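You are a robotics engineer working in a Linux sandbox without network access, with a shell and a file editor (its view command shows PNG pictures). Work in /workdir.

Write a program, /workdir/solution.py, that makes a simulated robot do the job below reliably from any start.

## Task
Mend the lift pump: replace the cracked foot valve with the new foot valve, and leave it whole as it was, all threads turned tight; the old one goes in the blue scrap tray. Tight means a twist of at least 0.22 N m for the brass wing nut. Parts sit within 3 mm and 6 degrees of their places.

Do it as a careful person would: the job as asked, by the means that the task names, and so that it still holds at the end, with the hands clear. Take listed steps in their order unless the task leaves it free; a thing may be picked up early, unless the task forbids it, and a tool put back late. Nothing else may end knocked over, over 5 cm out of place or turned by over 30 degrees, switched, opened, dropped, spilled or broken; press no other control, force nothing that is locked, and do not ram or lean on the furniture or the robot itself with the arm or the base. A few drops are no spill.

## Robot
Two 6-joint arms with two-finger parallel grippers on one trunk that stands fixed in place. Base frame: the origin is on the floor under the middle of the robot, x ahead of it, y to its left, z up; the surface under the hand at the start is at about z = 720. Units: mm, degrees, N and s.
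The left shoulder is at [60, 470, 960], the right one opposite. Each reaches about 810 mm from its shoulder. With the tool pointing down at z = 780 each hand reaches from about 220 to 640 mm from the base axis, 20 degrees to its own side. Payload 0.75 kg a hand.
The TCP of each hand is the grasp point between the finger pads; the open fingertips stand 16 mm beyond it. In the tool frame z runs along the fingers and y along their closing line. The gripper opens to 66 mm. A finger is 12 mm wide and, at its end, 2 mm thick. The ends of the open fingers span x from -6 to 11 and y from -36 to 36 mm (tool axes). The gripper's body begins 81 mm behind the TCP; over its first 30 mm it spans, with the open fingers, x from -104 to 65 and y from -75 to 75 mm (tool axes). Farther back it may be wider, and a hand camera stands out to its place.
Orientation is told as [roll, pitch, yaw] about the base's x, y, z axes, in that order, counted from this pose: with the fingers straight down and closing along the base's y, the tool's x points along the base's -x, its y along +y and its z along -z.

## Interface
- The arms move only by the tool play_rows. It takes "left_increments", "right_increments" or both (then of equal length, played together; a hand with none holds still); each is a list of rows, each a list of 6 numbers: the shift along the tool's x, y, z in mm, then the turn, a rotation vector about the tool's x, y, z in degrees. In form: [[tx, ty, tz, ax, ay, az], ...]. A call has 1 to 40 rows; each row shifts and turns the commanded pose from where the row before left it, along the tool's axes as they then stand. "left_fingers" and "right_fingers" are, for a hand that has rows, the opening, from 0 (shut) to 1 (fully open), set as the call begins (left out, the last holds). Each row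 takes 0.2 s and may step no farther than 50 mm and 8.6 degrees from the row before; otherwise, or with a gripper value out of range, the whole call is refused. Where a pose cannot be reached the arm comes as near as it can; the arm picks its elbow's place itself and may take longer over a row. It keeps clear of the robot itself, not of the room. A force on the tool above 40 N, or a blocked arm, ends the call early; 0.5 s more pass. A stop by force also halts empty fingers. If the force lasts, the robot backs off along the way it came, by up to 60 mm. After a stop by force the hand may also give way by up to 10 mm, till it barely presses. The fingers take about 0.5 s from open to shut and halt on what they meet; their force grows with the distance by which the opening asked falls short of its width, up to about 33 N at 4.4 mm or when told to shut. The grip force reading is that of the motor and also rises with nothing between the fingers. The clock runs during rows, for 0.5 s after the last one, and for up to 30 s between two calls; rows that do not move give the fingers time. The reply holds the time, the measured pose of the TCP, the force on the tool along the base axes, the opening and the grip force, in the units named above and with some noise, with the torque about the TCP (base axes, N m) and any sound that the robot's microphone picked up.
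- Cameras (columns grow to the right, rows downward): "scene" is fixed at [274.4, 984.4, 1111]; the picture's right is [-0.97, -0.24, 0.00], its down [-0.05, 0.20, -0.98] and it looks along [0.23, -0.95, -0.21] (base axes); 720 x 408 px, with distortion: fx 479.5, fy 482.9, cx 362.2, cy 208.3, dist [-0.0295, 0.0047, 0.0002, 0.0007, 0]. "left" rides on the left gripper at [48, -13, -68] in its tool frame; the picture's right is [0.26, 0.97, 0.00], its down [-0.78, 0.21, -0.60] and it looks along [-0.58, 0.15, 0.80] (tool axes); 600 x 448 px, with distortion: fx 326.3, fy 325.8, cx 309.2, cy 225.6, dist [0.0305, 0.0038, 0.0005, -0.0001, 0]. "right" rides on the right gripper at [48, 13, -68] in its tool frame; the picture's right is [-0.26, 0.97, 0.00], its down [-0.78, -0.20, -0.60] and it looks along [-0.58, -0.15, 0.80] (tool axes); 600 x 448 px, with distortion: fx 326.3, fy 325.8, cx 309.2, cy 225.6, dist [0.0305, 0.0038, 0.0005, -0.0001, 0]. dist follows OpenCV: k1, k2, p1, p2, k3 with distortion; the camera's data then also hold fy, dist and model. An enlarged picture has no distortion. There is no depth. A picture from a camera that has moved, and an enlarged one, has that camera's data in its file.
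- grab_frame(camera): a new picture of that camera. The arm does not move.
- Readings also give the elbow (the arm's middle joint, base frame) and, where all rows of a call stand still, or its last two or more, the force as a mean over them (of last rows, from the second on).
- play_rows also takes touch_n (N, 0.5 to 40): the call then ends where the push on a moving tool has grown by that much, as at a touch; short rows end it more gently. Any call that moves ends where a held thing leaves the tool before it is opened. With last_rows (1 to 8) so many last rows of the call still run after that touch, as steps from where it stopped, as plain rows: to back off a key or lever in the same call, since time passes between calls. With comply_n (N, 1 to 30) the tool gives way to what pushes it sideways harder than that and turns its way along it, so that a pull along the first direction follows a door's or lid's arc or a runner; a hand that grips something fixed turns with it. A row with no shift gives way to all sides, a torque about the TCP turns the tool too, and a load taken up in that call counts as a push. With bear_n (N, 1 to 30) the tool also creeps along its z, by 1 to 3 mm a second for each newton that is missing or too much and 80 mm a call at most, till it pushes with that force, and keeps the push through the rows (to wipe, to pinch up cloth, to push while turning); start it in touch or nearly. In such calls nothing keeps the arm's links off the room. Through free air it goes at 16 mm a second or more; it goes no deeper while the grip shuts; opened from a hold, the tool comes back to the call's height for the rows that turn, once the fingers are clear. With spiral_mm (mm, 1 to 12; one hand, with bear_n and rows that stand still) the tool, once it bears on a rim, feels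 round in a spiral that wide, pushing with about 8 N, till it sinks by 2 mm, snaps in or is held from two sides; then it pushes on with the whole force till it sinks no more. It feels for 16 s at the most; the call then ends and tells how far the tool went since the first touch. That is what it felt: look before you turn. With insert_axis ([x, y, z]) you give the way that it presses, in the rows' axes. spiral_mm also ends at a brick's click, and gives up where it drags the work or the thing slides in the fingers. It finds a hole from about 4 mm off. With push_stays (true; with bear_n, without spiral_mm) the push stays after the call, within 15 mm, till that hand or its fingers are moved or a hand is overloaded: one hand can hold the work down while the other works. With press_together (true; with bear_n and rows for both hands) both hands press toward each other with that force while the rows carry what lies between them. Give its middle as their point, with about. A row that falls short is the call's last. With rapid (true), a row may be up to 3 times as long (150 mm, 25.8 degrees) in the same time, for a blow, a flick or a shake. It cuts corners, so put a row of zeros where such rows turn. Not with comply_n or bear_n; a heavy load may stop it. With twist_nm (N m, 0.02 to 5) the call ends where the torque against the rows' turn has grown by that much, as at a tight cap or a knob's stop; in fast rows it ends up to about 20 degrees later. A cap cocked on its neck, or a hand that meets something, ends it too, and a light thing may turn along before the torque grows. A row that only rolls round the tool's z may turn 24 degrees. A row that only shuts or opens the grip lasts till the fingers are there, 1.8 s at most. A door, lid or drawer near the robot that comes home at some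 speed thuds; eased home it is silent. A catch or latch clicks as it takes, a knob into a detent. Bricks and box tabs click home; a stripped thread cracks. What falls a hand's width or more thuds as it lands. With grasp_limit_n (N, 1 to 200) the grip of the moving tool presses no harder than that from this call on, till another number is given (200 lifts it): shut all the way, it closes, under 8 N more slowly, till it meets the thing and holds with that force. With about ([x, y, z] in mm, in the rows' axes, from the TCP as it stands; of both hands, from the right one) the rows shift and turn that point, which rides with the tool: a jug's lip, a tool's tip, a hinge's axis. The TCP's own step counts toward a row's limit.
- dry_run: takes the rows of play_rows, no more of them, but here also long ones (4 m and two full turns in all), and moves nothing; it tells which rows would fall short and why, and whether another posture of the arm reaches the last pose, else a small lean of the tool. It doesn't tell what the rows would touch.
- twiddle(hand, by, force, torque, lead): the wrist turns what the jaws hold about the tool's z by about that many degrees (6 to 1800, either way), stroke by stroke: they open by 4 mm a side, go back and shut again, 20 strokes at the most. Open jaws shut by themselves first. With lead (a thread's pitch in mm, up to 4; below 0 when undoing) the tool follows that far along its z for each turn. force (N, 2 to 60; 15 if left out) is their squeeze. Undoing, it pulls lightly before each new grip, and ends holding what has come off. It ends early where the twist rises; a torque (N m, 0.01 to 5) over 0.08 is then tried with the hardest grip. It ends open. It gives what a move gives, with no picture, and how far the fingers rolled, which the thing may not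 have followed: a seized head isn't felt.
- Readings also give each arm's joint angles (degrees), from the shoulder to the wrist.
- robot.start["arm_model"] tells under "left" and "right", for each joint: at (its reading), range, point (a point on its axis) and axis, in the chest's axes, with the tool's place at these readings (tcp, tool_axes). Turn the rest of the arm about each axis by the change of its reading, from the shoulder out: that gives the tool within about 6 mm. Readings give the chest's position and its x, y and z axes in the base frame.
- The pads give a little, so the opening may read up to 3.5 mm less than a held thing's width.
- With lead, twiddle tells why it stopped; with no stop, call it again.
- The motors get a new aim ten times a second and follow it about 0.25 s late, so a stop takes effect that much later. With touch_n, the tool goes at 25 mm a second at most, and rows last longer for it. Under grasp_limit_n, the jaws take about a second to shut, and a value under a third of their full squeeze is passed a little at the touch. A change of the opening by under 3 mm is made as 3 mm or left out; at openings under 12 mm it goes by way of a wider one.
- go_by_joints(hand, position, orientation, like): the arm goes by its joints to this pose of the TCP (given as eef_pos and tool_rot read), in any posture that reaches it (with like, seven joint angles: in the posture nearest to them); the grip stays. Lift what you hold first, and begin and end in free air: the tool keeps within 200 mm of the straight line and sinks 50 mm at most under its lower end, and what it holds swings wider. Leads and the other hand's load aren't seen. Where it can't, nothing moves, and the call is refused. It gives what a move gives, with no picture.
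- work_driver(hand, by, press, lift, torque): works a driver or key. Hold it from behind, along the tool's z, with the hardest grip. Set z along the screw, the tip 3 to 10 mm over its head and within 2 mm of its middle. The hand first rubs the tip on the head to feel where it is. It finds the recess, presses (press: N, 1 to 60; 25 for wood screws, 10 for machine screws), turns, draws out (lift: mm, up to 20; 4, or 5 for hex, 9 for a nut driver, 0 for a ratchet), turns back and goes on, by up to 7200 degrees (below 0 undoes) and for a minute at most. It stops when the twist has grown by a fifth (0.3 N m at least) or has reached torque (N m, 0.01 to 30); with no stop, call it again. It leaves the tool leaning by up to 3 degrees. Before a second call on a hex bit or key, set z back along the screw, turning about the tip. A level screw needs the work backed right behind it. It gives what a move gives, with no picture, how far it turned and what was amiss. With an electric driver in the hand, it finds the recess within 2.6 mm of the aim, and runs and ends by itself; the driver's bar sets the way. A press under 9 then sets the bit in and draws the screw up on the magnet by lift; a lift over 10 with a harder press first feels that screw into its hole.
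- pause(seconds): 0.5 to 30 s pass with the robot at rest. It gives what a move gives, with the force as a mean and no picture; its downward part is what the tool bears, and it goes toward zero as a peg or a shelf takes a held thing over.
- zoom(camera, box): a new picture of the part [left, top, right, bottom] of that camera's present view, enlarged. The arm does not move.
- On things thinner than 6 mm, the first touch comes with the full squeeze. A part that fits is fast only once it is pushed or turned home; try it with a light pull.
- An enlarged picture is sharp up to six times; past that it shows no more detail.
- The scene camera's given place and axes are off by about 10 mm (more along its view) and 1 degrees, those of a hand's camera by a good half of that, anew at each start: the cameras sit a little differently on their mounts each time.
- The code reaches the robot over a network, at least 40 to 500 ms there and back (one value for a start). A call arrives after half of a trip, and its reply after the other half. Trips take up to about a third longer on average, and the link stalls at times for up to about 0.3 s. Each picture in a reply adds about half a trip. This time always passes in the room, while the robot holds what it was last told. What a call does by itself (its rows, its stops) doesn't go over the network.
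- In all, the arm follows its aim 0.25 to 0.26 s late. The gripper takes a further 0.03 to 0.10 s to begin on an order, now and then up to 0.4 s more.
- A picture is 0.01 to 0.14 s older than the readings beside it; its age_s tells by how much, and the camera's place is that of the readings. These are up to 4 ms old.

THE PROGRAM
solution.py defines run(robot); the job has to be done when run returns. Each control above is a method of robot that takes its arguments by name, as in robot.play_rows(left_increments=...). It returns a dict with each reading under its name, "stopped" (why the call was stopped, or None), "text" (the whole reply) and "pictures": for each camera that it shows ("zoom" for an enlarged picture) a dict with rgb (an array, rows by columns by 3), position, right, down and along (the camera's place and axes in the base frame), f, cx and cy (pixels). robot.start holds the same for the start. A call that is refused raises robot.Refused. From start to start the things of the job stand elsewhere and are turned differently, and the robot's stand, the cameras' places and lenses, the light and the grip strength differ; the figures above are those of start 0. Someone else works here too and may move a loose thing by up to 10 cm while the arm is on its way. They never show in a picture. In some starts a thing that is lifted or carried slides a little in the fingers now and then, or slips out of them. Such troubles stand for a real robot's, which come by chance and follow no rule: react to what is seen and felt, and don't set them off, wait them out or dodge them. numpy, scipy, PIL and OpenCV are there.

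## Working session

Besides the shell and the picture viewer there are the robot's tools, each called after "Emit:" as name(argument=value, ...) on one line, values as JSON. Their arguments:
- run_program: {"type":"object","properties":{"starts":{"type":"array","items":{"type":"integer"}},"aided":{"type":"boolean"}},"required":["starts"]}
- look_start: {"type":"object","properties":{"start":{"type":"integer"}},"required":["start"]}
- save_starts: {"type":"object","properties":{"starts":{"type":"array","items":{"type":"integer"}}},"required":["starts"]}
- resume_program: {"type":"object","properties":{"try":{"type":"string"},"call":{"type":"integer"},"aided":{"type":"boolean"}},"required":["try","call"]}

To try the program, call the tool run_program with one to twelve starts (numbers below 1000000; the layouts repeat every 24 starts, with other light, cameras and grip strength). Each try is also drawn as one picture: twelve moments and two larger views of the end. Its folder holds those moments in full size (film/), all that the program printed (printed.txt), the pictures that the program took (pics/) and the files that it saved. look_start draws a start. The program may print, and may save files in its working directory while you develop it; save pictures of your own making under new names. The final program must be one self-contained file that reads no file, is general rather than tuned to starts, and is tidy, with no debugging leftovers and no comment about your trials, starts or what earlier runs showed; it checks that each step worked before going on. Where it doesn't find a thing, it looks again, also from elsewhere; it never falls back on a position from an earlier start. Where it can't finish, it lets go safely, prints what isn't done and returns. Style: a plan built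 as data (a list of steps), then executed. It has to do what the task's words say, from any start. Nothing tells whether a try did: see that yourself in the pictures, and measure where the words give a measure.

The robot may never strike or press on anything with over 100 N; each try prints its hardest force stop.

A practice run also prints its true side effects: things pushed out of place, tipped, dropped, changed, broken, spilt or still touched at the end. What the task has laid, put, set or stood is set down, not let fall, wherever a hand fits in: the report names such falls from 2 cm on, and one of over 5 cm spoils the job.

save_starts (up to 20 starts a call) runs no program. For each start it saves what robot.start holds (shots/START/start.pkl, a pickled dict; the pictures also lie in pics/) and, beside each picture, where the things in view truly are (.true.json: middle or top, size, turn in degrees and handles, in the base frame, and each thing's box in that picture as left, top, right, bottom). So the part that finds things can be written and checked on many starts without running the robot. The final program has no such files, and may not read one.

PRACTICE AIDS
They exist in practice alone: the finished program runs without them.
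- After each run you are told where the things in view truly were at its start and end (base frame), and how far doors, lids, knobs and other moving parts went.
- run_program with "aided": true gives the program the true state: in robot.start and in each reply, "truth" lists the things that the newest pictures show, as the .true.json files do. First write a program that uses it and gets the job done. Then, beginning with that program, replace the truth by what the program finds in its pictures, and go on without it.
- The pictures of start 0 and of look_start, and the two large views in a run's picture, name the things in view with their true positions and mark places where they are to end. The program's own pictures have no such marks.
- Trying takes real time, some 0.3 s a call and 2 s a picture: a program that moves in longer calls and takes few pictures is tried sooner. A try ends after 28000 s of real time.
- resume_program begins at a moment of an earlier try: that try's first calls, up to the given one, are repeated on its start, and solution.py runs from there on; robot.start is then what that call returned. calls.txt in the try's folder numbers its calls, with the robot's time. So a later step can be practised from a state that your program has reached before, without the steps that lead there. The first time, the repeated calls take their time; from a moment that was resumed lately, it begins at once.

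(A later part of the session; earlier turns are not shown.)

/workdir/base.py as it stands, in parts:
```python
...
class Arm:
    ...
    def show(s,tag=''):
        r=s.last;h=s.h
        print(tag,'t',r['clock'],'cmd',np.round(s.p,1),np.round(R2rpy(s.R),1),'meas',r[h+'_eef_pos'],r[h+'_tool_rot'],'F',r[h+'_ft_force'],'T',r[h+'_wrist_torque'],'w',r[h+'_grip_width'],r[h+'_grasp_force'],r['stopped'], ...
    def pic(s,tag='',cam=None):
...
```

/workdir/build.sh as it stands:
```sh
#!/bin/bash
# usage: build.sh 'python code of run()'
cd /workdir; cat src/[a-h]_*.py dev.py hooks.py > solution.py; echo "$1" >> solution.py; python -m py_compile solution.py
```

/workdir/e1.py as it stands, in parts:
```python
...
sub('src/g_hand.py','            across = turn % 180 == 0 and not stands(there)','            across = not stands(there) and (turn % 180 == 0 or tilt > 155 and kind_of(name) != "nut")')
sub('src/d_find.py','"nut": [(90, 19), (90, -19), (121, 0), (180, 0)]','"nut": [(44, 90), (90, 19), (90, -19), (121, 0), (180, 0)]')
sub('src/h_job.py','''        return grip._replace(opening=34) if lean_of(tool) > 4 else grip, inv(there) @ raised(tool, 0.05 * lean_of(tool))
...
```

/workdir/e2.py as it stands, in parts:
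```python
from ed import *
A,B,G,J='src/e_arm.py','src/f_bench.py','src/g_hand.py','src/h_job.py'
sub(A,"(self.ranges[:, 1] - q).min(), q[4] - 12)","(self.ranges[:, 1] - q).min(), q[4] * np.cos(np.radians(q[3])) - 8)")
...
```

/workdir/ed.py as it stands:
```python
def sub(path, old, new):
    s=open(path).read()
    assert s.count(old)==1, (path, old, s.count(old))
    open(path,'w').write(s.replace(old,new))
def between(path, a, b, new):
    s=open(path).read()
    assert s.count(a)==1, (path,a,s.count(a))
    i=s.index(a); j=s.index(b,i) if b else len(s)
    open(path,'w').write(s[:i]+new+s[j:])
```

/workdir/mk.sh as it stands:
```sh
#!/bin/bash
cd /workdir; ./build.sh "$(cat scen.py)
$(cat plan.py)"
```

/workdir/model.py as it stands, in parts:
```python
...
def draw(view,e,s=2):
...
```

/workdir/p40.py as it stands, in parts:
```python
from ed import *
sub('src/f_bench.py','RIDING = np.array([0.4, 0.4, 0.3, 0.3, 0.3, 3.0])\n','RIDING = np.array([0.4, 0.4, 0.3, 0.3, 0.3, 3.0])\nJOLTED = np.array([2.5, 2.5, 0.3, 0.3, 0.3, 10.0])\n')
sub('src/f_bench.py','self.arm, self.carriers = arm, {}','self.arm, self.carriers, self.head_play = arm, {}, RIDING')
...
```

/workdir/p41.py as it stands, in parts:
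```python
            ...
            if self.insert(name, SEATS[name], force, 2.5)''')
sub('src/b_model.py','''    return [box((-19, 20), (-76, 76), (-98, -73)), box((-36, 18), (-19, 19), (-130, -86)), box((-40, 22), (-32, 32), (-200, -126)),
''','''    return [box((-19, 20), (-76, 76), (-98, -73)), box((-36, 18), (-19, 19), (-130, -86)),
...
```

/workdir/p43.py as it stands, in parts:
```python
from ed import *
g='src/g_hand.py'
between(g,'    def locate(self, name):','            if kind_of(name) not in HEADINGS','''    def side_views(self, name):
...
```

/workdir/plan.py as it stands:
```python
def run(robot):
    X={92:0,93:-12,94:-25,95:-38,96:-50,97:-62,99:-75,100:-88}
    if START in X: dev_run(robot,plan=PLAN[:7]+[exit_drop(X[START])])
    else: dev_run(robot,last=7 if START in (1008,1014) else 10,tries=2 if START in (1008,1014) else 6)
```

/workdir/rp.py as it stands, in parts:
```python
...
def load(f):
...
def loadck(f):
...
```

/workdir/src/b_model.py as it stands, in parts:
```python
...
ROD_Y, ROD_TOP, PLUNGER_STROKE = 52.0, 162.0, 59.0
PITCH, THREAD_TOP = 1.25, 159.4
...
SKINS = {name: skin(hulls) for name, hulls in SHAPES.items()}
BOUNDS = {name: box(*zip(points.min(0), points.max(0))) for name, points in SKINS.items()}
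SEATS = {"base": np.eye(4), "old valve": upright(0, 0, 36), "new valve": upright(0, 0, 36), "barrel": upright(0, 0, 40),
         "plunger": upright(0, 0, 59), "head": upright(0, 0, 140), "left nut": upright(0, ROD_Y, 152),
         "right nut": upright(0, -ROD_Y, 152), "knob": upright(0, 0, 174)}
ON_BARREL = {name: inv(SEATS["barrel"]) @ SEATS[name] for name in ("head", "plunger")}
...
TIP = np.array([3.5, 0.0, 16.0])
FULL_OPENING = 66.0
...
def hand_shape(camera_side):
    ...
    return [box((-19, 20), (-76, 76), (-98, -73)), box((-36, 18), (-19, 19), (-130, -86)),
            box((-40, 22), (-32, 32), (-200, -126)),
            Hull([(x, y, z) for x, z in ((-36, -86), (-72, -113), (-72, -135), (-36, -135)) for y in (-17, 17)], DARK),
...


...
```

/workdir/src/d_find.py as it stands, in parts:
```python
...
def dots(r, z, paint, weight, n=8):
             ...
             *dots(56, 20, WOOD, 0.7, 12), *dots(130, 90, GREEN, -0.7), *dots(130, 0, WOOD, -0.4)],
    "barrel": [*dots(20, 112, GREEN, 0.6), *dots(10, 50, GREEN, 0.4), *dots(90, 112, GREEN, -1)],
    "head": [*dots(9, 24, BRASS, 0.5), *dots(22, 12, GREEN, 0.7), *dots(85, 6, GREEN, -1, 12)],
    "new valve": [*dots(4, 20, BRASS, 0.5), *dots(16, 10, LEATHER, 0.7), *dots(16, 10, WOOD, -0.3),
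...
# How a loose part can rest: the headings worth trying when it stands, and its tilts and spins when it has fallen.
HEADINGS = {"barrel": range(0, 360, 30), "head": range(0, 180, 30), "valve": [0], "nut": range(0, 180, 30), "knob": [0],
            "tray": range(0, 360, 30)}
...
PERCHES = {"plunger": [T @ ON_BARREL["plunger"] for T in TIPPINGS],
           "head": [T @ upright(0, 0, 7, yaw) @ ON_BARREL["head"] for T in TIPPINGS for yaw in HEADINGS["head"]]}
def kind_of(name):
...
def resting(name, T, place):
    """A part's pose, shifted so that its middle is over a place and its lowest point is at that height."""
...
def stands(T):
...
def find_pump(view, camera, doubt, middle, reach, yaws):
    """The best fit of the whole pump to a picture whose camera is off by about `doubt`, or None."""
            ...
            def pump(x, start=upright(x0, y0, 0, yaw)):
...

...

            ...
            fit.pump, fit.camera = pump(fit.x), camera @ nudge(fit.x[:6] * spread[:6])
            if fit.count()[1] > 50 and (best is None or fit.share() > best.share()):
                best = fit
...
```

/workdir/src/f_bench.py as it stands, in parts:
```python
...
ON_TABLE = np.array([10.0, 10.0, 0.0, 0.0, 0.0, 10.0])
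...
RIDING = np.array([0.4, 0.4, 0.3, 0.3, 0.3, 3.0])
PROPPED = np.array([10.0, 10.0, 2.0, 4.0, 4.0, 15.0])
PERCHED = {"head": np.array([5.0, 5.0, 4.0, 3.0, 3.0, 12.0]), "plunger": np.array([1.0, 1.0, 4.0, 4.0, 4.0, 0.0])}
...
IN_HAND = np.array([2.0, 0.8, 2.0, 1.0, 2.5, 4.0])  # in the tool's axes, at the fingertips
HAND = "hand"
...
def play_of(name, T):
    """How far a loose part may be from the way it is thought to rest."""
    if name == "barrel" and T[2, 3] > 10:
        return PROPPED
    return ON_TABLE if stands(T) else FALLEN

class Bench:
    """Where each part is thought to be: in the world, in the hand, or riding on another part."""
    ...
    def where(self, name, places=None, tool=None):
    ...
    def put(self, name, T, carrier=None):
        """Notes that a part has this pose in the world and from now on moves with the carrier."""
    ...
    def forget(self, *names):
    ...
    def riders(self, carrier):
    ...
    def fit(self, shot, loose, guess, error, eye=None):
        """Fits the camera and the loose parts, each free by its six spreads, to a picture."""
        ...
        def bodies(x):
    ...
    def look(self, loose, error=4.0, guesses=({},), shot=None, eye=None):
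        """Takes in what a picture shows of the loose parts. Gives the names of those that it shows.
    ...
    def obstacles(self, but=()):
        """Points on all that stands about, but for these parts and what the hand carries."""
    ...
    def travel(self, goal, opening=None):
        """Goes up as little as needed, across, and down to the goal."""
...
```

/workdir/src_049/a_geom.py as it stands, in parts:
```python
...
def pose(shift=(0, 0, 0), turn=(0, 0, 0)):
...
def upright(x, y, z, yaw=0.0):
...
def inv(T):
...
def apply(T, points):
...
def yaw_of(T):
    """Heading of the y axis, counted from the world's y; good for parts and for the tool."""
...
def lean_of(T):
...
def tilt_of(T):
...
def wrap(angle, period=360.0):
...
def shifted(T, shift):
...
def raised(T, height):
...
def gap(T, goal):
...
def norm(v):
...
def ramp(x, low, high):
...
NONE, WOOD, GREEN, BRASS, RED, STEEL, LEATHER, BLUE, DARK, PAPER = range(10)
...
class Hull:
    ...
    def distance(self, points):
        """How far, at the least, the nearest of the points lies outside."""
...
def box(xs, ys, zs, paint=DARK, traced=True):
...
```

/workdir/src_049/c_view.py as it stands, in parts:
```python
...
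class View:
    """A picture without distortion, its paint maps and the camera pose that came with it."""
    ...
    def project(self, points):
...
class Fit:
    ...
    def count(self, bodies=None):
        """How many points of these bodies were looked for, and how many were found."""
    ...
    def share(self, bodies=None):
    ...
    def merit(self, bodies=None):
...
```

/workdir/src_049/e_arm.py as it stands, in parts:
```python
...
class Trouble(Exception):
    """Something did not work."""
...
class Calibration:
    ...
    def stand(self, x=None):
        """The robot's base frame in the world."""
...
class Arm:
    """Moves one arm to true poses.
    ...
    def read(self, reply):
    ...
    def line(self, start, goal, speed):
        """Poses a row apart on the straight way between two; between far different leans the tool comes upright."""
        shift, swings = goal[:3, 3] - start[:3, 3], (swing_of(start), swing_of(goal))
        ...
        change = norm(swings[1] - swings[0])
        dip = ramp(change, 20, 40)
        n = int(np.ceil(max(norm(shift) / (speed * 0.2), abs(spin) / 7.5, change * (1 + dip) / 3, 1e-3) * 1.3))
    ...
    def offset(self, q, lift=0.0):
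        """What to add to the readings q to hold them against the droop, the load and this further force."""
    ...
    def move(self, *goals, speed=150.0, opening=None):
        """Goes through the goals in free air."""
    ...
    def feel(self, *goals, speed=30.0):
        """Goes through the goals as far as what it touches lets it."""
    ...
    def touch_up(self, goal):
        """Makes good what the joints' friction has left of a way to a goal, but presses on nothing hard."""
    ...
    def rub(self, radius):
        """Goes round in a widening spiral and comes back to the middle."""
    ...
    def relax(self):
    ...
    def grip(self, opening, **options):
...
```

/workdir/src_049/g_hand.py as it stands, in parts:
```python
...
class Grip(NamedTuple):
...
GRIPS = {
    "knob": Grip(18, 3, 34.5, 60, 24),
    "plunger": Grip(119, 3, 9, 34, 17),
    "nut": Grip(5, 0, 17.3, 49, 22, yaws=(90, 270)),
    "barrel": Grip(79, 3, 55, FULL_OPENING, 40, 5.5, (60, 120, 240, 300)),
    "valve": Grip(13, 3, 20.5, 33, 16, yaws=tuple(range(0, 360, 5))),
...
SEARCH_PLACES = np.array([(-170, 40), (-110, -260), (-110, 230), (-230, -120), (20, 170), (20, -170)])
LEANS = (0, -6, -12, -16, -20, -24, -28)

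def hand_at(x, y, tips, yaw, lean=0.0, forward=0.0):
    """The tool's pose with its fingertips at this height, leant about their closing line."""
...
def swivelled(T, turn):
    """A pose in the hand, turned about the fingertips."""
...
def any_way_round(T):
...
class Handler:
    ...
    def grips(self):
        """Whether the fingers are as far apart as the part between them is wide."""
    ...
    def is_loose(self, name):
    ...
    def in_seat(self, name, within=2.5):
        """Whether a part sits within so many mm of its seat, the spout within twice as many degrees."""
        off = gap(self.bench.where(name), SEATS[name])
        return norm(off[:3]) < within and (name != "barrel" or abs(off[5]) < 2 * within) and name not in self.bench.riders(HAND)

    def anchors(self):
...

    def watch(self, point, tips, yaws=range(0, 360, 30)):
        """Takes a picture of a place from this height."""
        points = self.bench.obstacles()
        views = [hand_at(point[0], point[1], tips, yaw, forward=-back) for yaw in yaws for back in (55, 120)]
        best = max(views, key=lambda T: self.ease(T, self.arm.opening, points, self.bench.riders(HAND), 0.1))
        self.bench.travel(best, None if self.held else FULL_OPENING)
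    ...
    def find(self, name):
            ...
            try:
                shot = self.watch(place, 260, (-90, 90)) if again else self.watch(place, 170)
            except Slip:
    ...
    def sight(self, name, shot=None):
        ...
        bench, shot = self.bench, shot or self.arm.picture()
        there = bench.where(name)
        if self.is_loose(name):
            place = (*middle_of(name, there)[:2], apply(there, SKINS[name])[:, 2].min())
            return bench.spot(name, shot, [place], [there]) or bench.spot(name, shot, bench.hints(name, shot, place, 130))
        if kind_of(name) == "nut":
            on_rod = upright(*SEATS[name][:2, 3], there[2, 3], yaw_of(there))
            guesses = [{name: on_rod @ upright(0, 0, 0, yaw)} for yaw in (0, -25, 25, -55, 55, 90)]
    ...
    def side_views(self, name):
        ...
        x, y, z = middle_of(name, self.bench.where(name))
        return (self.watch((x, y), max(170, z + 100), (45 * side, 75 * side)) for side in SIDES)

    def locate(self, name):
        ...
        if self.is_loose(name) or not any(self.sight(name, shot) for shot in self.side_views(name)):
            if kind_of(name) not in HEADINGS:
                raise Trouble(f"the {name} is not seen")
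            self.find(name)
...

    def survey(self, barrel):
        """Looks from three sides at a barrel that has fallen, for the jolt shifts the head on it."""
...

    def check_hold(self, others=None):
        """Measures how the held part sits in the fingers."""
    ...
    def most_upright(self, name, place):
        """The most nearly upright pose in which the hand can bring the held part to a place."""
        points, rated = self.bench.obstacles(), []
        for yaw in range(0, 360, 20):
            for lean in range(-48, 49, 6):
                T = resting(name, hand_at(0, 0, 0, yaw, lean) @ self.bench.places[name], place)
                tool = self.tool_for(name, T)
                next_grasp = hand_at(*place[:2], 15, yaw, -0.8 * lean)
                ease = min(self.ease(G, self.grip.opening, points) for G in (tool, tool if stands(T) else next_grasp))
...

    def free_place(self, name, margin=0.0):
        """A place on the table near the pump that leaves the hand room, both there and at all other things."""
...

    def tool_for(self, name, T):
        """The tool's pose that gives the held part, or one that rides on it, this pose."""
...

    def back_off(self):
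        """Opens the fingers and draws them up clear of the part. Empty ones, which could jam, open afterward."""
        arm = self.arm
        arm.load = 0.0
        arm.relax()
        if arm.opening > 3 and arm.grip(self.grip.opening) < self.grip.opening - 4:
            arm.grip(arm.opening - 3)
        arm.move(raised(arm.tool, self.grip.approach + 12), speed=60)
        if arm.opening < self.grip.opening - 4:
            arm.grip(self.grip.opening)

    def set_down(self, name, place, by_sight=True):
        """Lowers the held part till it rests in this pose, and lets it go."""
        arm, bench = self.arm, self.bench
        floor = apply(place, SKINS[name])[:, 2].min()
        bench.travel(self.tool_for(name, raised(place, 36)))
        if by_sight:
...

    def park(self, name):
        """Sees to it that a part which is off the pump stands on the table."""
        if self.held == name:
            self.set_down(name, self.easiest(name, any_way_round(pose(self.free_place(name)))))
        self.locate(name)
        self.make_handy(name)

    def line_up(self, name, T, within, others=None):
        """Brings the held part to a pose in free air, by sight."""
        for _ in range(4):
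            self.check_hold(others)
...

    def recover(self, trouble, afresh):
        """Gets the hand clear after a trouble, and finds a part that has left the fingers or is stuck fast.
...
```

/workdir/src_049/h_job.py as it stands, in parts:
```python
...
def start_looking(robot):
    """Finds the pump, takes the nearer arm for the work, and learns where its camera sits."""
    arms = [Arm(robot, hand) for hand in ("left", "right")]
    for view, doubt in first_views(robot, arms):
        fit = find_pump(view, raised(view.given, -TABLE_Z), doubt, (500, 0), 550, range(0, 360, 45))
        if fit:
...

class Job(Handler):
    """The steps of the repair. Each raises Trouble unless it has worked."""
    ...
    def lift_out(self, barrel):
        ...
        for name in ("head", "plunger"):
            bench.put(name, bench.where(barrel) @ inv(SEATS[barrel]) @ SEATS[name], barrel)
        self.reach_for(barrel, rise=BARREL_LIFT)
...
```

```bash
cd /workdir && mv src/h_job.py src/i_job.py && sed -i 's/\[a-h\]/[a-i]/' build.sh && cat > p50.py <<'EOF'
from ed import *
sub('src/b_model.py','box((-40, 22), (-32, 32), (-200, -126))','box((-40, 22), (-32, 32), (-240, -126))')
sub('src/d_find.py','''    "barrel": [*dots(20, 112, GREEN, 0.6), *dots(10, 50, GREEN, 0.4), *dots(90, 112, GREEN, -1)],
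''','''    "barrel": [*dots(10, 45, GREEN, 0.3), *dots(28, 45, GREEN, 0.4, 12), *dots(46, 45, GREEN, 0.5, 16),
               *dots(115, 45, GREEN, -1, 12)],
''')
sub('src/d_find.py','"head": range(0, 180, 30), "valve"','"head": range(-90, 90, 30), "valve"')
sub('src/e_arm.py','dip = ramp(change, 20, 40)','dip = ramp(change - abs(lean_of(goal) - lean_of(start)), 20, 40)')
sub('src/e_arm.py','between far different leans the tool comes upright','between opposite leans the tool comes upright')
sub('src/f_bench.py','PROPPED = np.array([10.0, 10.0, 2.0, 4.0, 4.0, 15.0])','PROPPED = np.array([10.0, 10.0, 2.0, 5.0, 5.0, 15.0])')
sub('src/f_bench.py','''    if name == "barrel" and T[2, 3] > 10:
''','''    if name == "barrel" and T[2, 3] > 10:
''')
G='src/g_hand.py'
sub(G,'''    "nut": Grip(5''','''    "head": Grip(14, 3, 24.5, 44, 20, 1.5),
    "nut": Grip(5''')
sub(G,'''LEANS = (0''','''STAND_OFF = {"barrel": 60}  # how much higher and farther off than usual a part is looked at
LEANS = (0''')
sub(G,'''        off = gap(self.bench.where(name), SEATS[name])
        return norm(off[:3]) < within and (name != "barrel" or abs(off[5]) < 2 * within) and name not in self.bench.riders(HAND)
''','''        if name not in self.bench.places or name in self.bench.riders(HAND):
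            return False
        off = gap(self.bench.where(name), SEATS[name])
        return norm(off[:3]) < within and (name != "barrel" or abs(off[5]) < 2 * within)
''')
sub(G,'''    def watch(self, point, tips, yaws=range(0, 360, 30)):
        """Takes a picture of a place from this height."""
        points = self.bench.obstacles()
        views = [hand_at(point[0], point[1], tips, yaw, forward=-back) for yaw in yaws for back in (55, 120)]
''','''    def watch(self, name, point, tips, yaws=range(0, 360, 30)):
        """Takes a picture, from this height, of a place where a part may be."""
        points, off = self.bench.obstacles(), STAND_OFF.get(name, 0)
        views = [hand_at(point[0], point[1], tips + off, yaw, forward=-back - off) for yaw in yaws for back in (55, 120)]
''')
sub(G,'self.watch(place, 260, (-90, 90)) if again else self.watch(place, 170)','self.watch(name, place, 260, (-90, 90)) if again else self.watch(name, place, 170)')
sub(G,'(self.watch((x, y), max','(self.watch(name, (x, y), max')
sub(G,'''        there = bench.where(name)
        if self.is_loose(name):
            place =''','''        there = bench.where(name)
        if bench.carriers.get(name) == "barrel":
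            guesses = [{}, *({name: T} for T in PERCHES[name])]
            return name in bench.look({name: PERCHED[name], "barrel": ON_TABLE}, 8, guesses, shot)
        if self.is_loose(name):
            place =''')
sub(G,'''            if kind_of(name) not in HEADINGS:
''','''            if kind_of(name) not in HEADINGS or self.bench.carriers.get(name):
''')
between(G,'    def survey(self, barrel):','    def check_hold','')
sub(G,'''            for lean in range(-48, 49, 6):
                T = resting(name, hand_at(0, 0, 0, yaw, lean) @ self.bench.places[name], place)
                tool = self.tool_for(name, T)
''','''            for lean in range(-48, 97 if name == "barrel" else 49, 6):
                T = resting(name, hand_at(0, 0, 0, yaw, lean) @ self.bench.places[name], place)
                if name == "barrel" and abs(wrap(tilt_of(T), 90)) > 8:
                    continue
                tool = self.tool_for(name, T)
''')
sub(G,'''"""The most nearly upright pose in which the hand can bring the held part to a place."""''','''"""The most nearly upright pose in which the hand can bring the held part to a place; the barrel stands or lies."""''')
between(G,'    def free_place(','    def tool_for','''    def elbow_room(self, name, places):
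        """How much more room than the hand needs a part has at each of these places, and leaves to all other things."""
        bench = self.bench
        points = np.vstack([apply(bench.where(other), SKINS[other])[::3] for other in bench.places
                            if other != name and other not in bench.riders(name)])
        need = np.where(points[:, 2] > 70, 105, 55) + {"barrel": 50, "head": 50}.get(name, 0)
        return np.array([(norm(points[:, :2] - place) - need).min() for place in places])

    def free_place(self, name, margin=0.0):
        """A place on the table near the pump with elbow room, well within the arm's reach."""
        arm, rated = self.arm, []
        places = [(x, y) for x in range(-260, 1, 20) for y in range(-260, 301, 20)]
        for (x, y), room in zip(places, self.elbow_room(name, places)):
            ahead = apply(inv(arm.calibration.stand()), (x, y, 0))[0]
            stretch = arm.stretch(hand_at(x, y, 200 if name == "barrel" else 100, 0))
            spare = min(min(room, ahead - 310, arm.REACH - 25 - stretch) - margin, stretch - 290)
            rated.append((min(spare, 15) * 4 - 0.5 * np.hypot(x, y), x, y))
        return np.array([*max(rated)[1:], 0.0])

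''')
between(G,'    def back_off(self):','    def set_down','''    def back_off(self):
        """Opens the fingers and draws them clear of the part. Empty ones, which could jam, open afterward."""
        arm, way = self.arm, self.grip.approach + 12
        arm.load = 0.0
        arm.relax()
        if arm.opening > 3 and arm.grip(self.grip.opening) < self.grip.opening - 4:
            arm.grip(arm.opening - 3)
        if lean_of(arm.tool) < 55:
            arm.move(raised(arm.tool, way), speed=60)
        else:
            arm.move(arm.tool @ pose((0, 0, -way)), speed=60)
            arm.move(hand_at(*apply(arm.tool, TIP)[:2], 200, yaw_of(arm.tool)))
        if arm.opening < self.grip.opening - 4:
            arm.grip(self.grip.opening)

''')
between(G,'    def park(self, name):','    def line_up','''    def park(self, name):
        """Sees to it that a part which is off the pump stands on the table, the barrel in nothing's way."""
        if name == "barrel" and self.held != name and self.elbow_room(name, [self.bench.where(name)[:2, 3]]) < -30:
            self.pick_up(name)
        if self.held == name:
            self.set_down(name, self.easiest(name, any_way_round(pose(self.free_place(name)))))
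        self.locate(name)
        self.make_handy(name)

''')
between(G,'    def recover(self, trouble, afresh):',None,'''    def note_fall(self, name):
        """Notes that a part is no longer in the hand but somewhere below it."""
        there = self.bench.where(name)
        seated = norm(gap(there, SEATS[name])[:2]) < 12
        height = THREAD_TOP if kind_of(name) == "nut" else SEATS[name][2, 3]
        self.bench.put(name, upright(*there[:2, 3], height if seated else 0, yaw_of(there)))

    def free_hand(self, trouble, keep):
        """Gets the hand clear after a trouble. A part that it still holds well it may keep; one stuck fast it leaves."""
        if not self.held:
            self.back_off()
        elif self.arm.opening < 3 or isinstance(trouble, Slip) or not self.rises():
            self.note_fall(self.held)
            self.back_off()
        elif not (keep and self.grips()):
            self.lay_aside()
''')
open('src/h_falls.py','w').write('''

# ---------------------------------------------------------------- after a trouble

BY_THE_NECK = Grip(91, 3, 55, FULL_OPENING, 64, 5.5)
SQUARE_AT = {"head": (0, 0, 6), "plunger": (0, 0, 131)}


class Rescuer(Handler):
    """Gets ready to try a step again. Barrel, plunger and head travel as one, and a fall can part them."""
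    scattered = False

    def recover(self, trouble, afresh):
        """Frees the hand and finds what has left it. A part that is still held is kept, unless the step begins afresh."""
        name = self.held
        at_barrel = self.grip == GRIPS["barrel"] and self.head_rides()
        if name == "barrel" and at_barrel and self.has_only_head():
            self.scattered = True
            self.leave_head()
        else:
            self.free_hand(trouble, keep=not (afresh or self.scattered))
        if self.scattered or at_barrel and not self.held:
            self.gather()
        elif name and not self.held:
            self.locate(name)

    def head_rides(self):
        return self.bench.carriers.get("head") == "barrel"

    def has_only_head(self):
        """Whether the barrel has slid out of the fingers and left its head between their tips; if so, notes it."""
        bench = self.bench
        before, head = (dict(bench.places), dict(bench.carriers)), bench.where("head")
        self.note_fall("barrel")
        bench.put("head", head, HAND)
        sunk = [{"head": shifted(bench.places["head"], (0, 0, depth))} for depth in range(0, 36, 5)]
        if self.grips() and "head" in bench.look({"head": IN_HAND}, 6, sunk) and apply(inv(bench.places["head"]), TIP)[2] > -3:
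            return True
        bench.places, bench.carriers = before
        return False

    def leave_head(self):
        """Lets the head go if it is still on the plunger's rod, and otherwise lays it on the table."""
        arm, bench = self.arm, self.bench
        arm.load = GRIPS["head"].weight
        if self.sight("barrel") and norm(gap(bench.where("head"), bench.where("barrel") @ ON_BARREL["head"])[:3]) < 20:
            bench.put("head", bench.where("head"), "barrel")
            return self.back_off()
        arm.feel(raised(arm.tool, 55))
        self.lay_aside()

    def survey(self):
        """Finds the barrel by itself, then its head on the plunger's rod or, failing that, on the table."""
        bench = self.bench
        aside = "head" in bench.places and not self.head_rides() and self.sight("head")
        if not aside:
            bench.forget("head")
        bench.places["plunger"] = ON_BARREL["plunger"]
        self.find("barrel")
        shots = list(self.side_views("barrel"))
        if not any([self.sight("barrel", shot) for shot in shots]):
            raise Trouble("the pictures of the barrel do not agree")
        if not aside:
            bench.put("head", bench.where("barrel") @ ON_BARREL["head"], "barrel")
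            if any([self.sight("head", shot) for shot in shots]):
                return
            bench.forget("head")
        for shot in shots:
            self.sight("plunger", shot)
        if not aside:
            self.find("head")

    def gather(self):
        """Sees to it that the barrel stands, with its plunger straight and its head square on it."""
        self.scattered = True
        for _ in range(8):
            self.survey()
            top = "head" if self.head_rides() else "plunger"
            if not stands(self.bench.where("barrel")):
                self.stand_barrel_up()
            elif not (self.is_square(top) or self.in_seat("head")):
                self.square(top)
            elif top != "head":
                self.put_head_on()
            else:
                self.scattered = False
                return
        raise Trouble("the barrel and its head could not be brought together")

    def neck_grasp(self):
        """A grasp of the fallen barrel between its spout and its head; best with the camera toward its lower end."""
        there, points, rated = self.bench.where("barrel"), self.bench.obstacles(["barrel"]), []
        neck, heading = apply(there, (0, 0, BY_THE_NECK.tips)), np.degrees(np.arctan2(there[1, 2], there[0, 2]))
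        for turn in (0, -8, 8, -16, 16, 180):
            tool = hand_at(*neck, heading + turn, 0, BY_THE_NECK.forward) @ pose((0, 0, 6))
            ease = min(self.ease(raised(tool, height), FULL_OPENING, points) for height in (0, 40, 80))
            rated.append((min(3 * ease, 15) - np.sqrt(abs(turn)), tool, (BY_THE_NECK, inv(there) @ tool)))
        return self.most_promising(rated, "take the barrel")

    def stand_barrel_up(self):
        """Lifts the fallen barrel top first, so that its head stays on, and turns the hand on its side with it."""
        arm, name = self.arm, "barrel"
        self.close_in(name, self.neck_grasp)
        self.shut_on(name)
        self.hold(name)
        if self.head_rides():
            self.bench.forget("head")
        tilted = arm.tool @ swivelled(np.eye(4), (0, 20, 0))
        arm.move(raised(tilted, 35), raised(tilted, 70), speed=60)
        self.check_hold()
        self.set_down(name, self.most_upright(name, self.free_place(name, 20)))

    def is_square(self, name):
        T = self.bench.places[name]
        return norm(apply(T, SQUARE_AT[name])[:2]) < 2.2 and abs(wrap(yaw_of(T), 180)) < 5

    def square(self, name):
        """Brings the head by its gland, or the bare plunger by its rod, back to the middle of the barrel."""
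        arm, bench = self.arm, self.bench

        def proper():
            return bench.where("barrel") @ upright(0, 0, bench.places[name][2, 3])

        self.reach_for(name, [proper()], 0)
        T = proper()
        self.hold(name)
        goal = self.tool_for(name, T)
        bench.put(name, T, "barrel")
        arm.feel(goal)
        arm.touch_up(goal)
        self.back_off()

    def put_head_on(self):
        """Takes the head from the table and lowers it over the plunger's rod."""
        arm, bench, name = self.arm, self.bench, "head"
        seat = bench.where("barrel") @ ON_BARREL[name]
        rod_end = apply(inv(seat) @ bench.where("plunger"), SQUARE_AT["plunger"])
        over = seat @ pose(rod_end + (0, 0, 7))
        self.pick_up(name, [seat])
        bench.travel(self.tool_for(name, raised(over, 12)))
        self.line_up(name, over, 1.0)
        arm.feel(raised(arm.tool, -12), speed=20)
        arm.rub(2.5)
        over_rods = 0 if self.is_loose("barrel") else ROD_TOP - seat[2, 3]
        arm.feel(self.tool_for(name, raised(seat, over_rods)), speed=20)
        bench.put(name, bench.where(name), "barrel")
        self.back_off()
''')
sub('src/i_job.py','class Job(Handler):','class Job(Rescuer):')
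sub('src/i_job.py','bench.where(barrel) @ inv(SEATS[barrel]) @ SEATS[name], barrel)','bench.where(barrel) @ ON_BARREL[name], barrel)')
EOF
python p50.py && ./mk.sh && grep -n "watch(" src/*.py hooks.py scen.py
```

```text
src/g_hand.py:83:    def watch(self, name, point, tips, yaws=range(0, 360, 30)):
src/g_hand.py:103:                shot = self.watch(name, place, 260, (-90, 90)) if again else self.watch(name, place, 170)
src/g_hand.py:138:        return (self.watch(name, (x, y), max(170, z + 100), (45 * side, 75 * side)) for side in SIDES)
```

```bash
cd /workdir && cat > p51.py <<'EOF'
from ed import *
G,H='src/g_hand.py','src/h_falls.py'
sub(G,'range(-48, 97 if name == "barrel" else 49, 6)','range(-96 if name == "barrel" else -48, 49, 6)')
sub(H,'(0, 20, 0))','(0, -20, 0))')
sub(H,''' and not self.head_rides() and self.sight("head")''',''' and not self.head_rides()''')
sub(H,'''        if self.scattered or at_barrel''','''        if name == "head":
            self.bench.forget(name)
        if self.scattered or at_barrel''')
sub(G,'(name != "barrel" or abs(off[5]) < 2 * within)','(name not in ("barrel", "head") or abs(off[5]) < 2 * within)')
sub(G,'the spout within twice as many degrees','barrel and head within twice as many degrees')
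EOF
python p51.py && ./mk.sh && cat smoke.py
```

```text
# runs the steps against a kinematic stand-in with vision stubbed out, to catch plain errors and planning dead ends
import runpy,sys,pickle,os,numpy as np,json,glob,time
os.makedirs('/tmp/smoke',exist_ok=True)
def go(n):
    os.chdir('/tmp/smoke')
    G=runpy.run_path('/workdir/solution.py');G=G['run'].__globals__ if G['run'].__globals__.get('Arm') else G
    s=pickle.load(open(f'/workdir/shots/{n}/start.pkl','rb'))
    class R:
        start=s;Refused=KeyError
        def play_rows(self,**k): return s
    job=G['Job'](G['Arm'](G['Proxy'](R()),'left'));G['ckpt'](job,'x');print('ckpt ok')
go(0)
```

```bash
cd /workdir && cat > k1.py <<'EOF'
from rp import *
TR=[]
def play(a,aims,opening=None,**o):
    for aim in aims: TR.append((aim-a.offset(aim)-a.way*a.BAND,J[0].held,J[0].bench.places['barrel']))
    a.aim=aims[-1];a.q=TR[-1][0]
    if opening is not None: a.reply[a.hand+'_grip_width']=max(opening,55)
Arm.play=play;Arm.picture=lambda a:(None,a.q)
Bench.look=lambda b,loose,*a,**k:list(loose)
J=[0];rng=np.random.default_rng(int(sys.argv[1]))
cks=sorted(glob.glob('runs/049_*/ck_dropped.pkl'))+glob.glob('runs/047_start79/ck_7.pkl')
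for it in range(int(sys.argv[2])):
    f=cks[it%len(cks)];j=J[0]=loadck(f);b=j.bench;a=j.arm;a.load=0;a.reply[a.hand+'_grip_width']=66
    for n in ('head','plunger'): b.places[n]=ON_BARREL[n];b.carriers[n]='barrel'
    while True:
        h=rng.normal(180,25) if it%2 else rng.uniform(0,360);p=(rng.uniform(-190,-135),rng.uniform(-60,60),0) if it%2 else (rng.uniform(-190,-60),rng.uniform(-220,220),0)
        T=resting('barrel',upright(0,0,0,h)@pose(turn=(0,90,0))@upright(0,0,0,rng.choice([92,-92])),p);b.put('barrel',T)
        if BOUNDS['barrel'].distance(apply(inv(T),b.obstacles(['barrel'])))>0: break
    a.move(hand_at(-100,0,230,0));TR.clear();t=time.time();msg=[]
    try:
        for k in range(2):
            j.stand_barrel_up();msg.append(f"tilt{tilt_of(b.where('barrel')):.0f}@{b.where('barrel')[:2,3].astype(int)}")
            if stands(b.where('barrel')): break
    except Trouble as e: msg.append(f'{e} <{"<".join(x.name for x in traceback.extract_tb(e.__traceback__)[2:])}')
    el=[90-tilt_of(a.calibration.tool(q)@P) for q,held,P in TR if held][8:];L=[lean_of(a.calibration.tool(q)) for q,_,_ in TR]
    print(f[9:17],'basex',int(apply(inv(a.calibration.stand()),apply(T,(0,0,91)))[0]),np.array(p[:2]).astype(int),int(h),msg,'minel',el and int(min(el)),'lean',L and int(max(L)),L and TR[int(np.argmax(L))][0].astype(int),'spare',L and int(min(a.chain.spare(q) for q,_,_ in TR)),f'{time.time()-t:.0f}s')
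EOF
timeout 500 python k1.py 0 16
```

```text
start100 basex 377 [-154 -201] 229 ['tilt0@[-160  279]'] minel 19 lean 89 [ -57   53  106   64   99 -161] spare 0 1s
start92/ basex 638 [-139   12] 166 ['the hand has no room to take the barrel <close_in<neck_grasp<most_promising'] minel [] lean [] [] spare [] 0s
start93/ basex 426 [-119  191] 262 ['tilt0@[-200  239]'] minel 19 lean 89 [ -37   49  100   45  110 -159] spare 7 1s
start94/ basex 374 [-155   55] 213 ['tilt0@[-180  279]'] minel 19 lean 89 [ -45   48  102   56  108 -153] spare 8 1s
start96/ basex 454 [-98 195] 98 ['tilt0@[-180  280]'] minel 19 lean 89 [ 17  45 111 -61 101 158] spare 12 1s
start97/ basex 312 [-156  -21] 176 ['tilt0@[-160  279]'] minel 12 lean 89 [ -53   50   98   50  111 -156] spare 1 1s
start99/ basex 307 [-180   15] 43 ['tilt0@[  0 299]'] minel 13 lean 89 [ -44   49  100   77   98 -150] spare 11 1s
start100 basex 332 [-186  -54] 165 ['tilt0@[-160  279]'] minel 8 lean 89 [ -44   50   99   59  107 -153] spare 8 1s
start92/ basex 543 [-120   89] 334 ['tilt84@[-186 -277]', 'tilt84@[-178 -291]'] minel -20 lean 21 [ -10   56   53   10   90 -166] spare 8 1s
start93/ basex 374 [-136   15] 194 ['tilt0@[-200  239]'] minel 19 lean 89 [ -37   49  100   45  110 -159] spare 4 1s
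start94/ basex 425 [-124 -195] 108 ['tilt0@[-180  279]'] minel 19 lean 89 [ 12  51  94 -54 114 155] spare 4 1s
start96/ basex 351 [-182  -53] 133 ['tilt0@[-180  279]'] minel 19 lean 89 [ 11  51  96 -50 111 153] spare 6 1s
start97/ basex 356 [-134  149] 242 ['tilt0@[-160  279]'] minel 19 lean 89 [ -53   50   98   50  111 -156] spare 6 1s
start99/ basex 275 [-142  -17] 174 ['tilt0@[  0 299]'] minel 4 lean 89 [ -44   49  100   77   98 -150] spare 11 1s
start100 basex 447 [-121  219] 74 ['tilt0@[-160  279]'] minel 19 lean 89 [ 17  47 107 -64 101 157] spare 12 1s
start92/ basex 647 [-149   46] 160 ['the hand has no room to take the barrel <close_in<neck_grasp<most_promising'] minel [] lean [] [] spare [] 0s
```

```bash
cd /workdir && grep -n "LOOK\|truth\|=====\|TROUBLE" runs/049_start92/log.txt | cut -c1-220 | head -24; for f in runs/049_start92/pics/000_scene.true.json shots/20/pics/*scene.true.json; do python -c "
import json,sys
for t in json.load(open('$f')):
    if 'pump' in t['name'] or 'valve' in t['name']: print(t['name'],t.get('centre'),t.get('yaw'))" 2>/dev/null; done
```

```text
2:===== 0 measure the pump real 1
6:[5] LOOK measure_pump<dev_run<run<_run_code ['head', 'base'] cam [ 0.56 -0.14 -0.48  0.57 -1.85 -1.54] {'head': (68, 60), 'barrel': (16, 14), 'base': (261, 189)} 0.1s
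8:        truth pump head [0. 0.] z [140. 164.] yaw 0.0 tilt 0
10:[8] LOOK measure_pump<dev_run<run<_run_code ['head', 'base'] cam [ 5.77  6.82  5.36 -0.33 -0.85 -0.43] {'head': (71, 69), 'barrel': (41, 9), 'base': (232, 170)} 0.2s
12:        truth pump head [0. 0.] z [140. 164.] yaw 0.0 tilt 0
14:[10] LOOK measure_pump<dev_run<run<_run_code ['head', 'base'] cam [ 2.05  0.23 -4.14  0.48 -0.14  0.22] {'head': (60, 51), 'barrel': (45, 9), 'base': (228, 157)} 0.2s
16:        truth pump head [0. 0.] z [140. 164.] yaw 0.0 tilt 0
18:[12] LOOK measure_pump<dev_run<run<_run_code ['head', 'barrel', 'base'] cam [ 0.44 -0.15  1.32 -0.32  0.34 -0.1 ] {'head': (100, 86), 'barrel': (24, 24), 'base': (355, 250)} 0.2s
20:        truth pump head [0. 0.] z [140. 164.] yaw 0.0 tilt 0
22:===== 1 find the new valve real 34
24:[14] LOOK spot<find<dev_run<run [] cam [-0.26  0.11 -0.16  0.08 -0.12  0.01] {'new valve': (50, 16), 'base': (65, 33)} 0.7s
25:        truth new foot valve [-152.  -44.] z [ 0. 23.] yaw -114.0 tilt 0
26:[14] LOOK spot<find<dev_run<run [] cam [-0.  0. -0.  0. -0.  0.] {'new valve': (33, 11), 'base': (92, 37)} 0.7s
27:        truth new foot valve [-152.  -44.] z [ 0. 23.] yaw -114.0 tilt 0
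28:[14] LOOK spot<find<dev_run<run [] cam [-0.  0. -0.  0. -0.  0.] {'new valve': (74, 17), 'base': (100, 41)} 0.8s
29:        truth new foot valve [-152.  -44.] z [ 0. 23.] yaw -114.0 tilt 0
31:[16] LOOK spot<find<dev_run<run ['base'] cam [-0.7  -0.51 -0.15  0.38 -0.1  -0.07] {'new valve': (57, 18), 'base': (219, 155)} 1.1s
32:        truth new foot valve [-152.  -44.] z [ 0. 23.] yaw -114.0 tilt 0
33:[16] LOOK spot<find<dev_run<run ['base'] cam [ 0.07  0.01  0.27  0.05 -0.02 -0.04] {'new valve': (45, 14), 'base': (216, 160)} 1.3s
34:        truth new foot valve [-152.  -44.] z [ 0. 23.] yaw -114.0 tilt 0
35:[16] LOOK spot<find<dev_run<run ['base'] cam [ 0.08  0.04  0.17  0.03 -0.02 -0.02] {'new valve': (69, 8), 'base': (225, 161)} 1.3s
36:        truth new foot valve [-152.  -44.] z [ 0. 23.] yaw -114.0 tilt 0
39:[20] LOOK spot<find<dev_run<run ['base'] cam [-0.05  0.71  0.33 -0.44  0.07  0.09] {'new valve': (43, 14), 'base': (51, 45)} 0.6s
40:        truth new foot valve [-152.  -44.] z [ 0. 23.] yaw -114.0 tilt 0
```

```bash
cd /workdir && cat > k2.py <<'EOF'
from rp import *
import json
def view(f):
    j=json.load(open(f[:-3]+'json'));j['rgb']=cv2.imread(f)[...,::-1];return View(j)
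v=view('runs/049_start92/pics/000_scene.png');ims=[]
for yaw in range(0,360,45):
    f=find_pump(v,raised(v.given,-720),[10,10,12,1,1,1],(500,0),550,[yaw])
    if f:
        print(yaw,f.pump[:2,3],round(yaw_of(f.pump)),round(f.share(),3),f.merit(),[f.count([i]) for i in range(4)])
        if yaw in(0,180):
            u=v.project(apply(f.bodies[0][1],(0,0,100))).astype(int)*4;ims.append(draw(f,4)[u[1]-320:u[1]+380,u[0]-300:u[0]+300])
cv2.imwrite('v/a.png',np.hstack([i[:min(len(k) for k in ims)] for i in ims]))
EOF
python k2.py
```

```text
0 [473.64 280.86] 0 0.783 174.8 [(177, 159), (9, 9), (51, 21), (21, 17)]
180 [474.5  280.72] -180 0.788 149.8 [(150, 132), (9, 9), (42, 21), (16, 13)]
```

View /workdir/v/a.png

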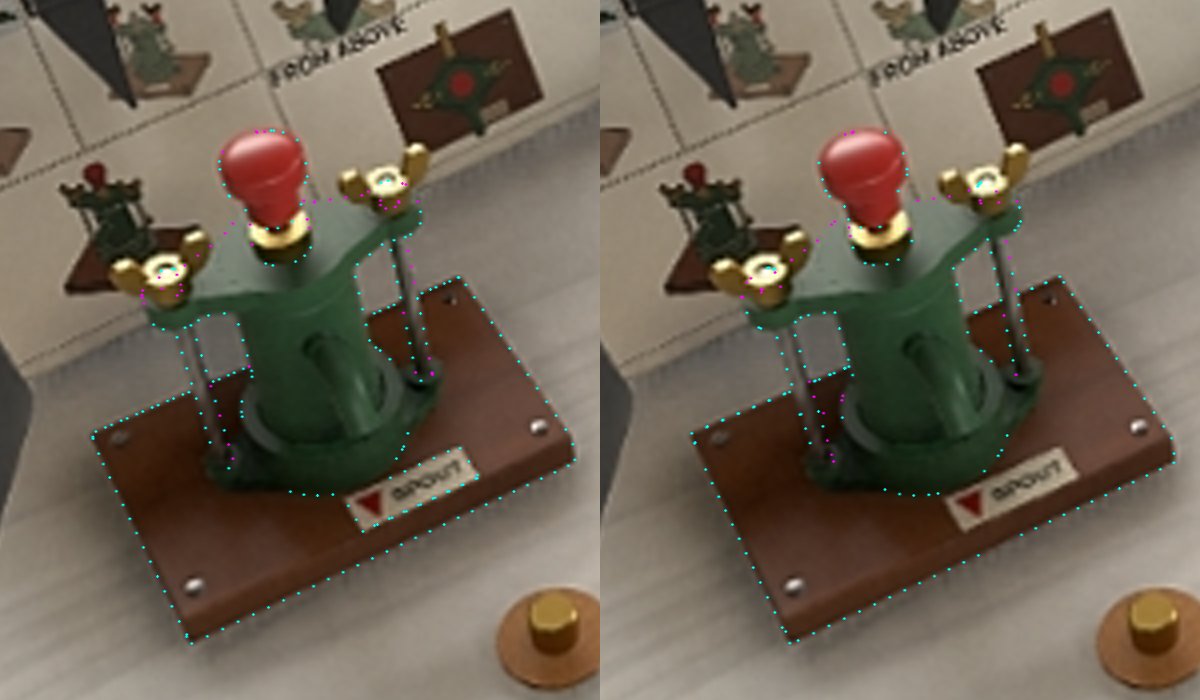

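```bash
cd /workdir && python - <<'EOF'
from ed import *
sub('src/d_find.py','if fit.count()[1] > 50 and (best is None or fit.share() > best.share()):','if fit.count()[1] > 50 and (best is None or fit.merit() > best.merit()):')
EOF
./mk.sh; cat > k2.py <<'EOF'
from rp import *
import json
def view(f):
    j=json.load(open(f[:-3]+'json'));j['rgb']=cv2.imread(f)[...,::-1];return View(j)
fs={}
for f in sorted(glob.glob('runs/*/pics/000_scene.png'),reverse=True):
    if open(f.split('pics')[0]+'calls.txt').read().count('\n')>0: fs[int(f.split('start')[1].split('/')[0].split('_')[0])]=f
out=[]
for n,f in sorted(fs.items())[int(sys.argv[1])::2]:
    v=view(f);A=(v,raised(v.given,-720),[10,10,12,1,1,1],(500,0),550)
    a=find_pump(*A,range(0,360,45))
    if not a: print(n,'none');continue
    b=find_pump(*A[:3],a.pump[:2,3],30,[yaw_of(a.pump)+180]);m=a.merit()-(b.merit() if b else 0);out.append(round(m))
    if m<30 or abs(yaw_of(a.pump)-(-45 if n%24==7 else 0))>8: print(n,a.pump[:2,3].astype(int),round(yaw_of(a.pump)),round(a.share(),2),round(a.merit()),b and round(b.merit()))
print(len(out),sorted(out)[:12])
EOF
(python k2.py 0 > /tmp/a.txt 2>&1 &) ; python k2.py 1; sleep 10; cat /tmp/a.txt
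```

```text
Traceback (most recent call last):
  File "/workdir/k2.py", line 7, in <module>
    if open(f.split('pics')[0]+'calls.txt').read().count('\n')>0: fs[int(f.split('start')[1].split('/')[0].split('_')[0])]=f
       ~~~~^^^^^^^^^^^^^^^^^^^^^^^^^^^^^^^^
FileNotFoundError: [Errno 2] No such file or directory: 'runs/002_start1/calls.txt'Traceback (most recent call last):
  File "/workdir/k2.py", line 7, in <module>
    if open(f.split('pics')[0]+'calls.txt').read().count('\n')>0: fs[int(f.split('start')[1].split('/')[0].split('_')[0])]=f
       ~~~~^^^^^^^^^^^^^^^^^^^^^^^^^^^^^^^^
FileNotFoundError: [Errno 2] No such file or directory: 'runs/002_start1/calls.txt'
```

```bash
cd /workdir && sed -i "s/    if open(f.split('pics')\[0\]+'calls.txt').read().count('\\\\n')>0: fs/    fs/" k2.py && (python k2.py 0 > /tmp/a.txt 2>&1 &) ; cd /workdir; python k2.py 1; sleep 20; cat /tmp/a.txt
```

```text
43 [442 339] 0 0.85 73 63
45 [541 282] 1 0.86 138 115
49 [498 336] 0 0.87 111 87
53 [471 316] 1 0.84 114 101
59 [460 364] -2 0.85 142 113
61 [484 356] -1 0.86 93 64
73 [496 317] 0 0.81 82 72
81 [460 318] 0 0.9 99 73
1027 [440 322] 0 0.92 122 95
1029 [574 257] 0 0.84 100 78
52 [10, 10, 12, 22, 23, 24, 26, 27, 29, 29, 31, 31]
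Traceback (most recent call last):
  File "/workdir/k2.py", line 10, in <module>
    v=view(f);A=(v,raised(v.given,-720),[10,10,12,1,1,1],(500,0),550)
  File "/workdir/k2.py", line 4, in view
    j=json.load(open(f[:-3]+'json'));j['rgb']=cv2.imread(f)[...,::-1];return View(j)
                ~~~~^^^^^^^^^^^^^^^
FileNotFoundError: [Errno 2] No such file or directory: 'runs/002_start1/pics/000_scene.json'
```

```bash
cd /workdir && python - <<'EOF'
from ed import *
sub('src/i_job.py','(500, 0), 550, range(0, 360, 45))','(500, 0), 550, range(-90, 91, 45))')
sub('src/i_job.py','"""Finds the pump, takes the nearer arm for the work, and learns where its camera sits."""','"""Finds the pump, whose spout is on the robot\'s side, and takes the nearer arm for the work."""')
EOF
./mk.sh; sed -i "s/^    fs\[/    if os.path.exists(f[:-3]+'json'): fs[/; s/a=find_pump(\*A,range(0,360,45))/a=find_pump(*A,range(-90,91,45))/; s/if m<30 or/if a.share()<.7 or/" k2.py; (python k2.py 0 > /tmp/a.txt 2>&1 &) ; python k2.py 1; sleep 15; cat /tmp/a.txt; sed -i "s#runs/049_\*/ck_dropped.pkl'))#runs/049_*[034679]/ck_dropped.pkl'))#; s#047_start79#04[67]_start[12]??#" k1.py; ls -d runs/04[67]_*  | tr '\n' ' '
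```

```text
51 [12, 15, 18, 19, 21, 21, 22, 23, 24, 24, 25, 26]
71 [503 379] 6 0.59 46 None
52 [10, 10, 12, 22, 23, 24, 26, 27, 29, 29, 31, 31]
runs/046_start271 runs/046_start67 runs/046_start69 runs/046_start70 runs/046_start72 runs/046_start73 runs/046_start74 runs/046_start75 runs/046_start76 runs/046_start77 runs/046_start78 runs/046_start80 runs/047_start295 runs/047_start81 runs/047_start82 runs/047_start83 runs/047_start84 runs/047_start85 runs/047_start86 runs/047_start87 runs/047_start88 runs/047_start89 runs/047_start90 runs/047_start91 
```

```bash
cd /workdir && timeout 500 python k1.py 1 70 | awk '/start2[79]/ || !/\[.tilt[0-9]@[^@]*\] minel/ || /minel -/' | cut -c1-200
```

```text
start97/ basex 291 [-184 -196] 216 ['the joints cannot go that way <set_down<travel<move<path'] minel 19 lean 20 [  48   32  100   24   52 -112] spare 34 0s
start271 basex 576 [-137  155] 312 ['the hand has no room to take the barrel <close_in<neck_grasp<most_promising'] minel [] lean [] [] spare [] 0s
start295 basex 436 [-177   50] 205 ['the hand has no room to take the barrel <close_in<neck_grasp<most_promising'] minel [] lean [] [] spare [] 0s
start99/ basex 233 [-184  -17] 186 ['the hand has no room to take the barrel <close_in<neck_grasp<most_promising'] minel [] lean [] [] spare [] 0s
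start271 basex 500 [-151   33] 342 ['the hand has no room to take the barrel <close_in<neck_grasp<most_promising'] minel [] lean [] [] spare [] 0s
start295 basex 487 [-142   59] 164 ['the hand has no room to take the barrel <close_in<neck_grasp<most_promising'] minel [] lean [] [] spare [] 0s
start271 basex 576 [-142  124] 350 ['the hand has no room to take the barrel <close_in<neck_grasp<most_promising'] minel [] lean [] [] spare [] 0s
start295 basex 467 [-138   44] 186 ['the hand has no room to take the barrel <close_in<neck_grasp<most_promising'] minel [] lean [] [] spare [] 0s
start271 basex 600 [-157  203] 133 ['the hand has no room to take the barrel <close_in<neck_grasp<most_promising'] minel [] lean [] [] spare [] 0s
start295 basex 432 [-184   49] 203 ['the hand has no room to take the barrel <close_in<neck_grasp<most_promising'] minel [] lean [] [] spare [] 0s
start99/ basex 254 [-165   33] 156 ['the joints cannot go that way <move<path'] minel [] lean 1 [ 33 -12 120   0  71  20] spare 14 0s
start271 basex 343 [-180 -146] 121 ['tilt0@[-180 -200]'] minel 19 lean 89 [ 20  48 102  70 102 154] spare 11 1s
start295 basex 474 [-163   43] 144 ['the hand has no room to take the barrel <close_in<neck_grasp<most_promising'] minel [] lean [] [] spare [] 0s
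start94/ basex 409 [-132 -206] 239 ['the joints cannot go that way <set_down<travel<move<path'] minel 19 lean 19 [ 45  45  73  19  55 -69] spare 12 0s
start97/ basex 300 [-169  139] 188 ['the joints cannot go that way <set_down<travel<move<path'] minel 20 lean 20 [  -3   15  131    8   52 -166] spare 8 0s
start271 basex 605 [-160  204] 124 ['the hand has no room to take the barrel <close_in<neck_grasp<most_promising'] minel [] lean [] [] spare [] 0s
start295 basex 471 [-142   50] 179 ['the hand has no room to take the barrel <close_in<neck_grasp<most_promising'] minel [] lean [] [] spare [] 0s
start99/ basex 255 [-166  -14] 150 ['the joints cannot go that way <move<path'] minel [] lean 1 [ 42 -14 122   0  71  14] spare 17 0s
start271 basex 614 [-180  206] 1 ['the hand has no room to take the barrel <close_in<neck_grasp<most_promising'] minel [] lean [] [] spare [] 0s
start295 basex 436 [-176   40] 188 ['the hand has no room to take the barrel <close_in<neck_grasp<most_promising'] minel [] lean [] [] spare [] 0s
start100 basex 388 [-182 -208] 287 ['the joints cannot go that way <set_down<travel<move<path'] minel 19 lean 19 [ 50  35  85  10  40 -28] spare 15 0s
start271 basex 570 [-144  202] 201 ['the hand has no room to take the barrel <close_in<neck_grasp<most_promising'] minel [] lean [] [] spare [] 0s
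start295 basex 427 [-184   43] 201 ['the hand has no room to take the barrel <close_in<neck_grasp<most_promising'] minel [] lean [] [] spare [] 0s
start99/ basex 264 [-152  -17] 174 ['tilt84@[  8 348]', 'tilt0@[  0 299]'] minel -20 lean 83 [ -41   53   83   62  106 -141] spare 4 1s
```

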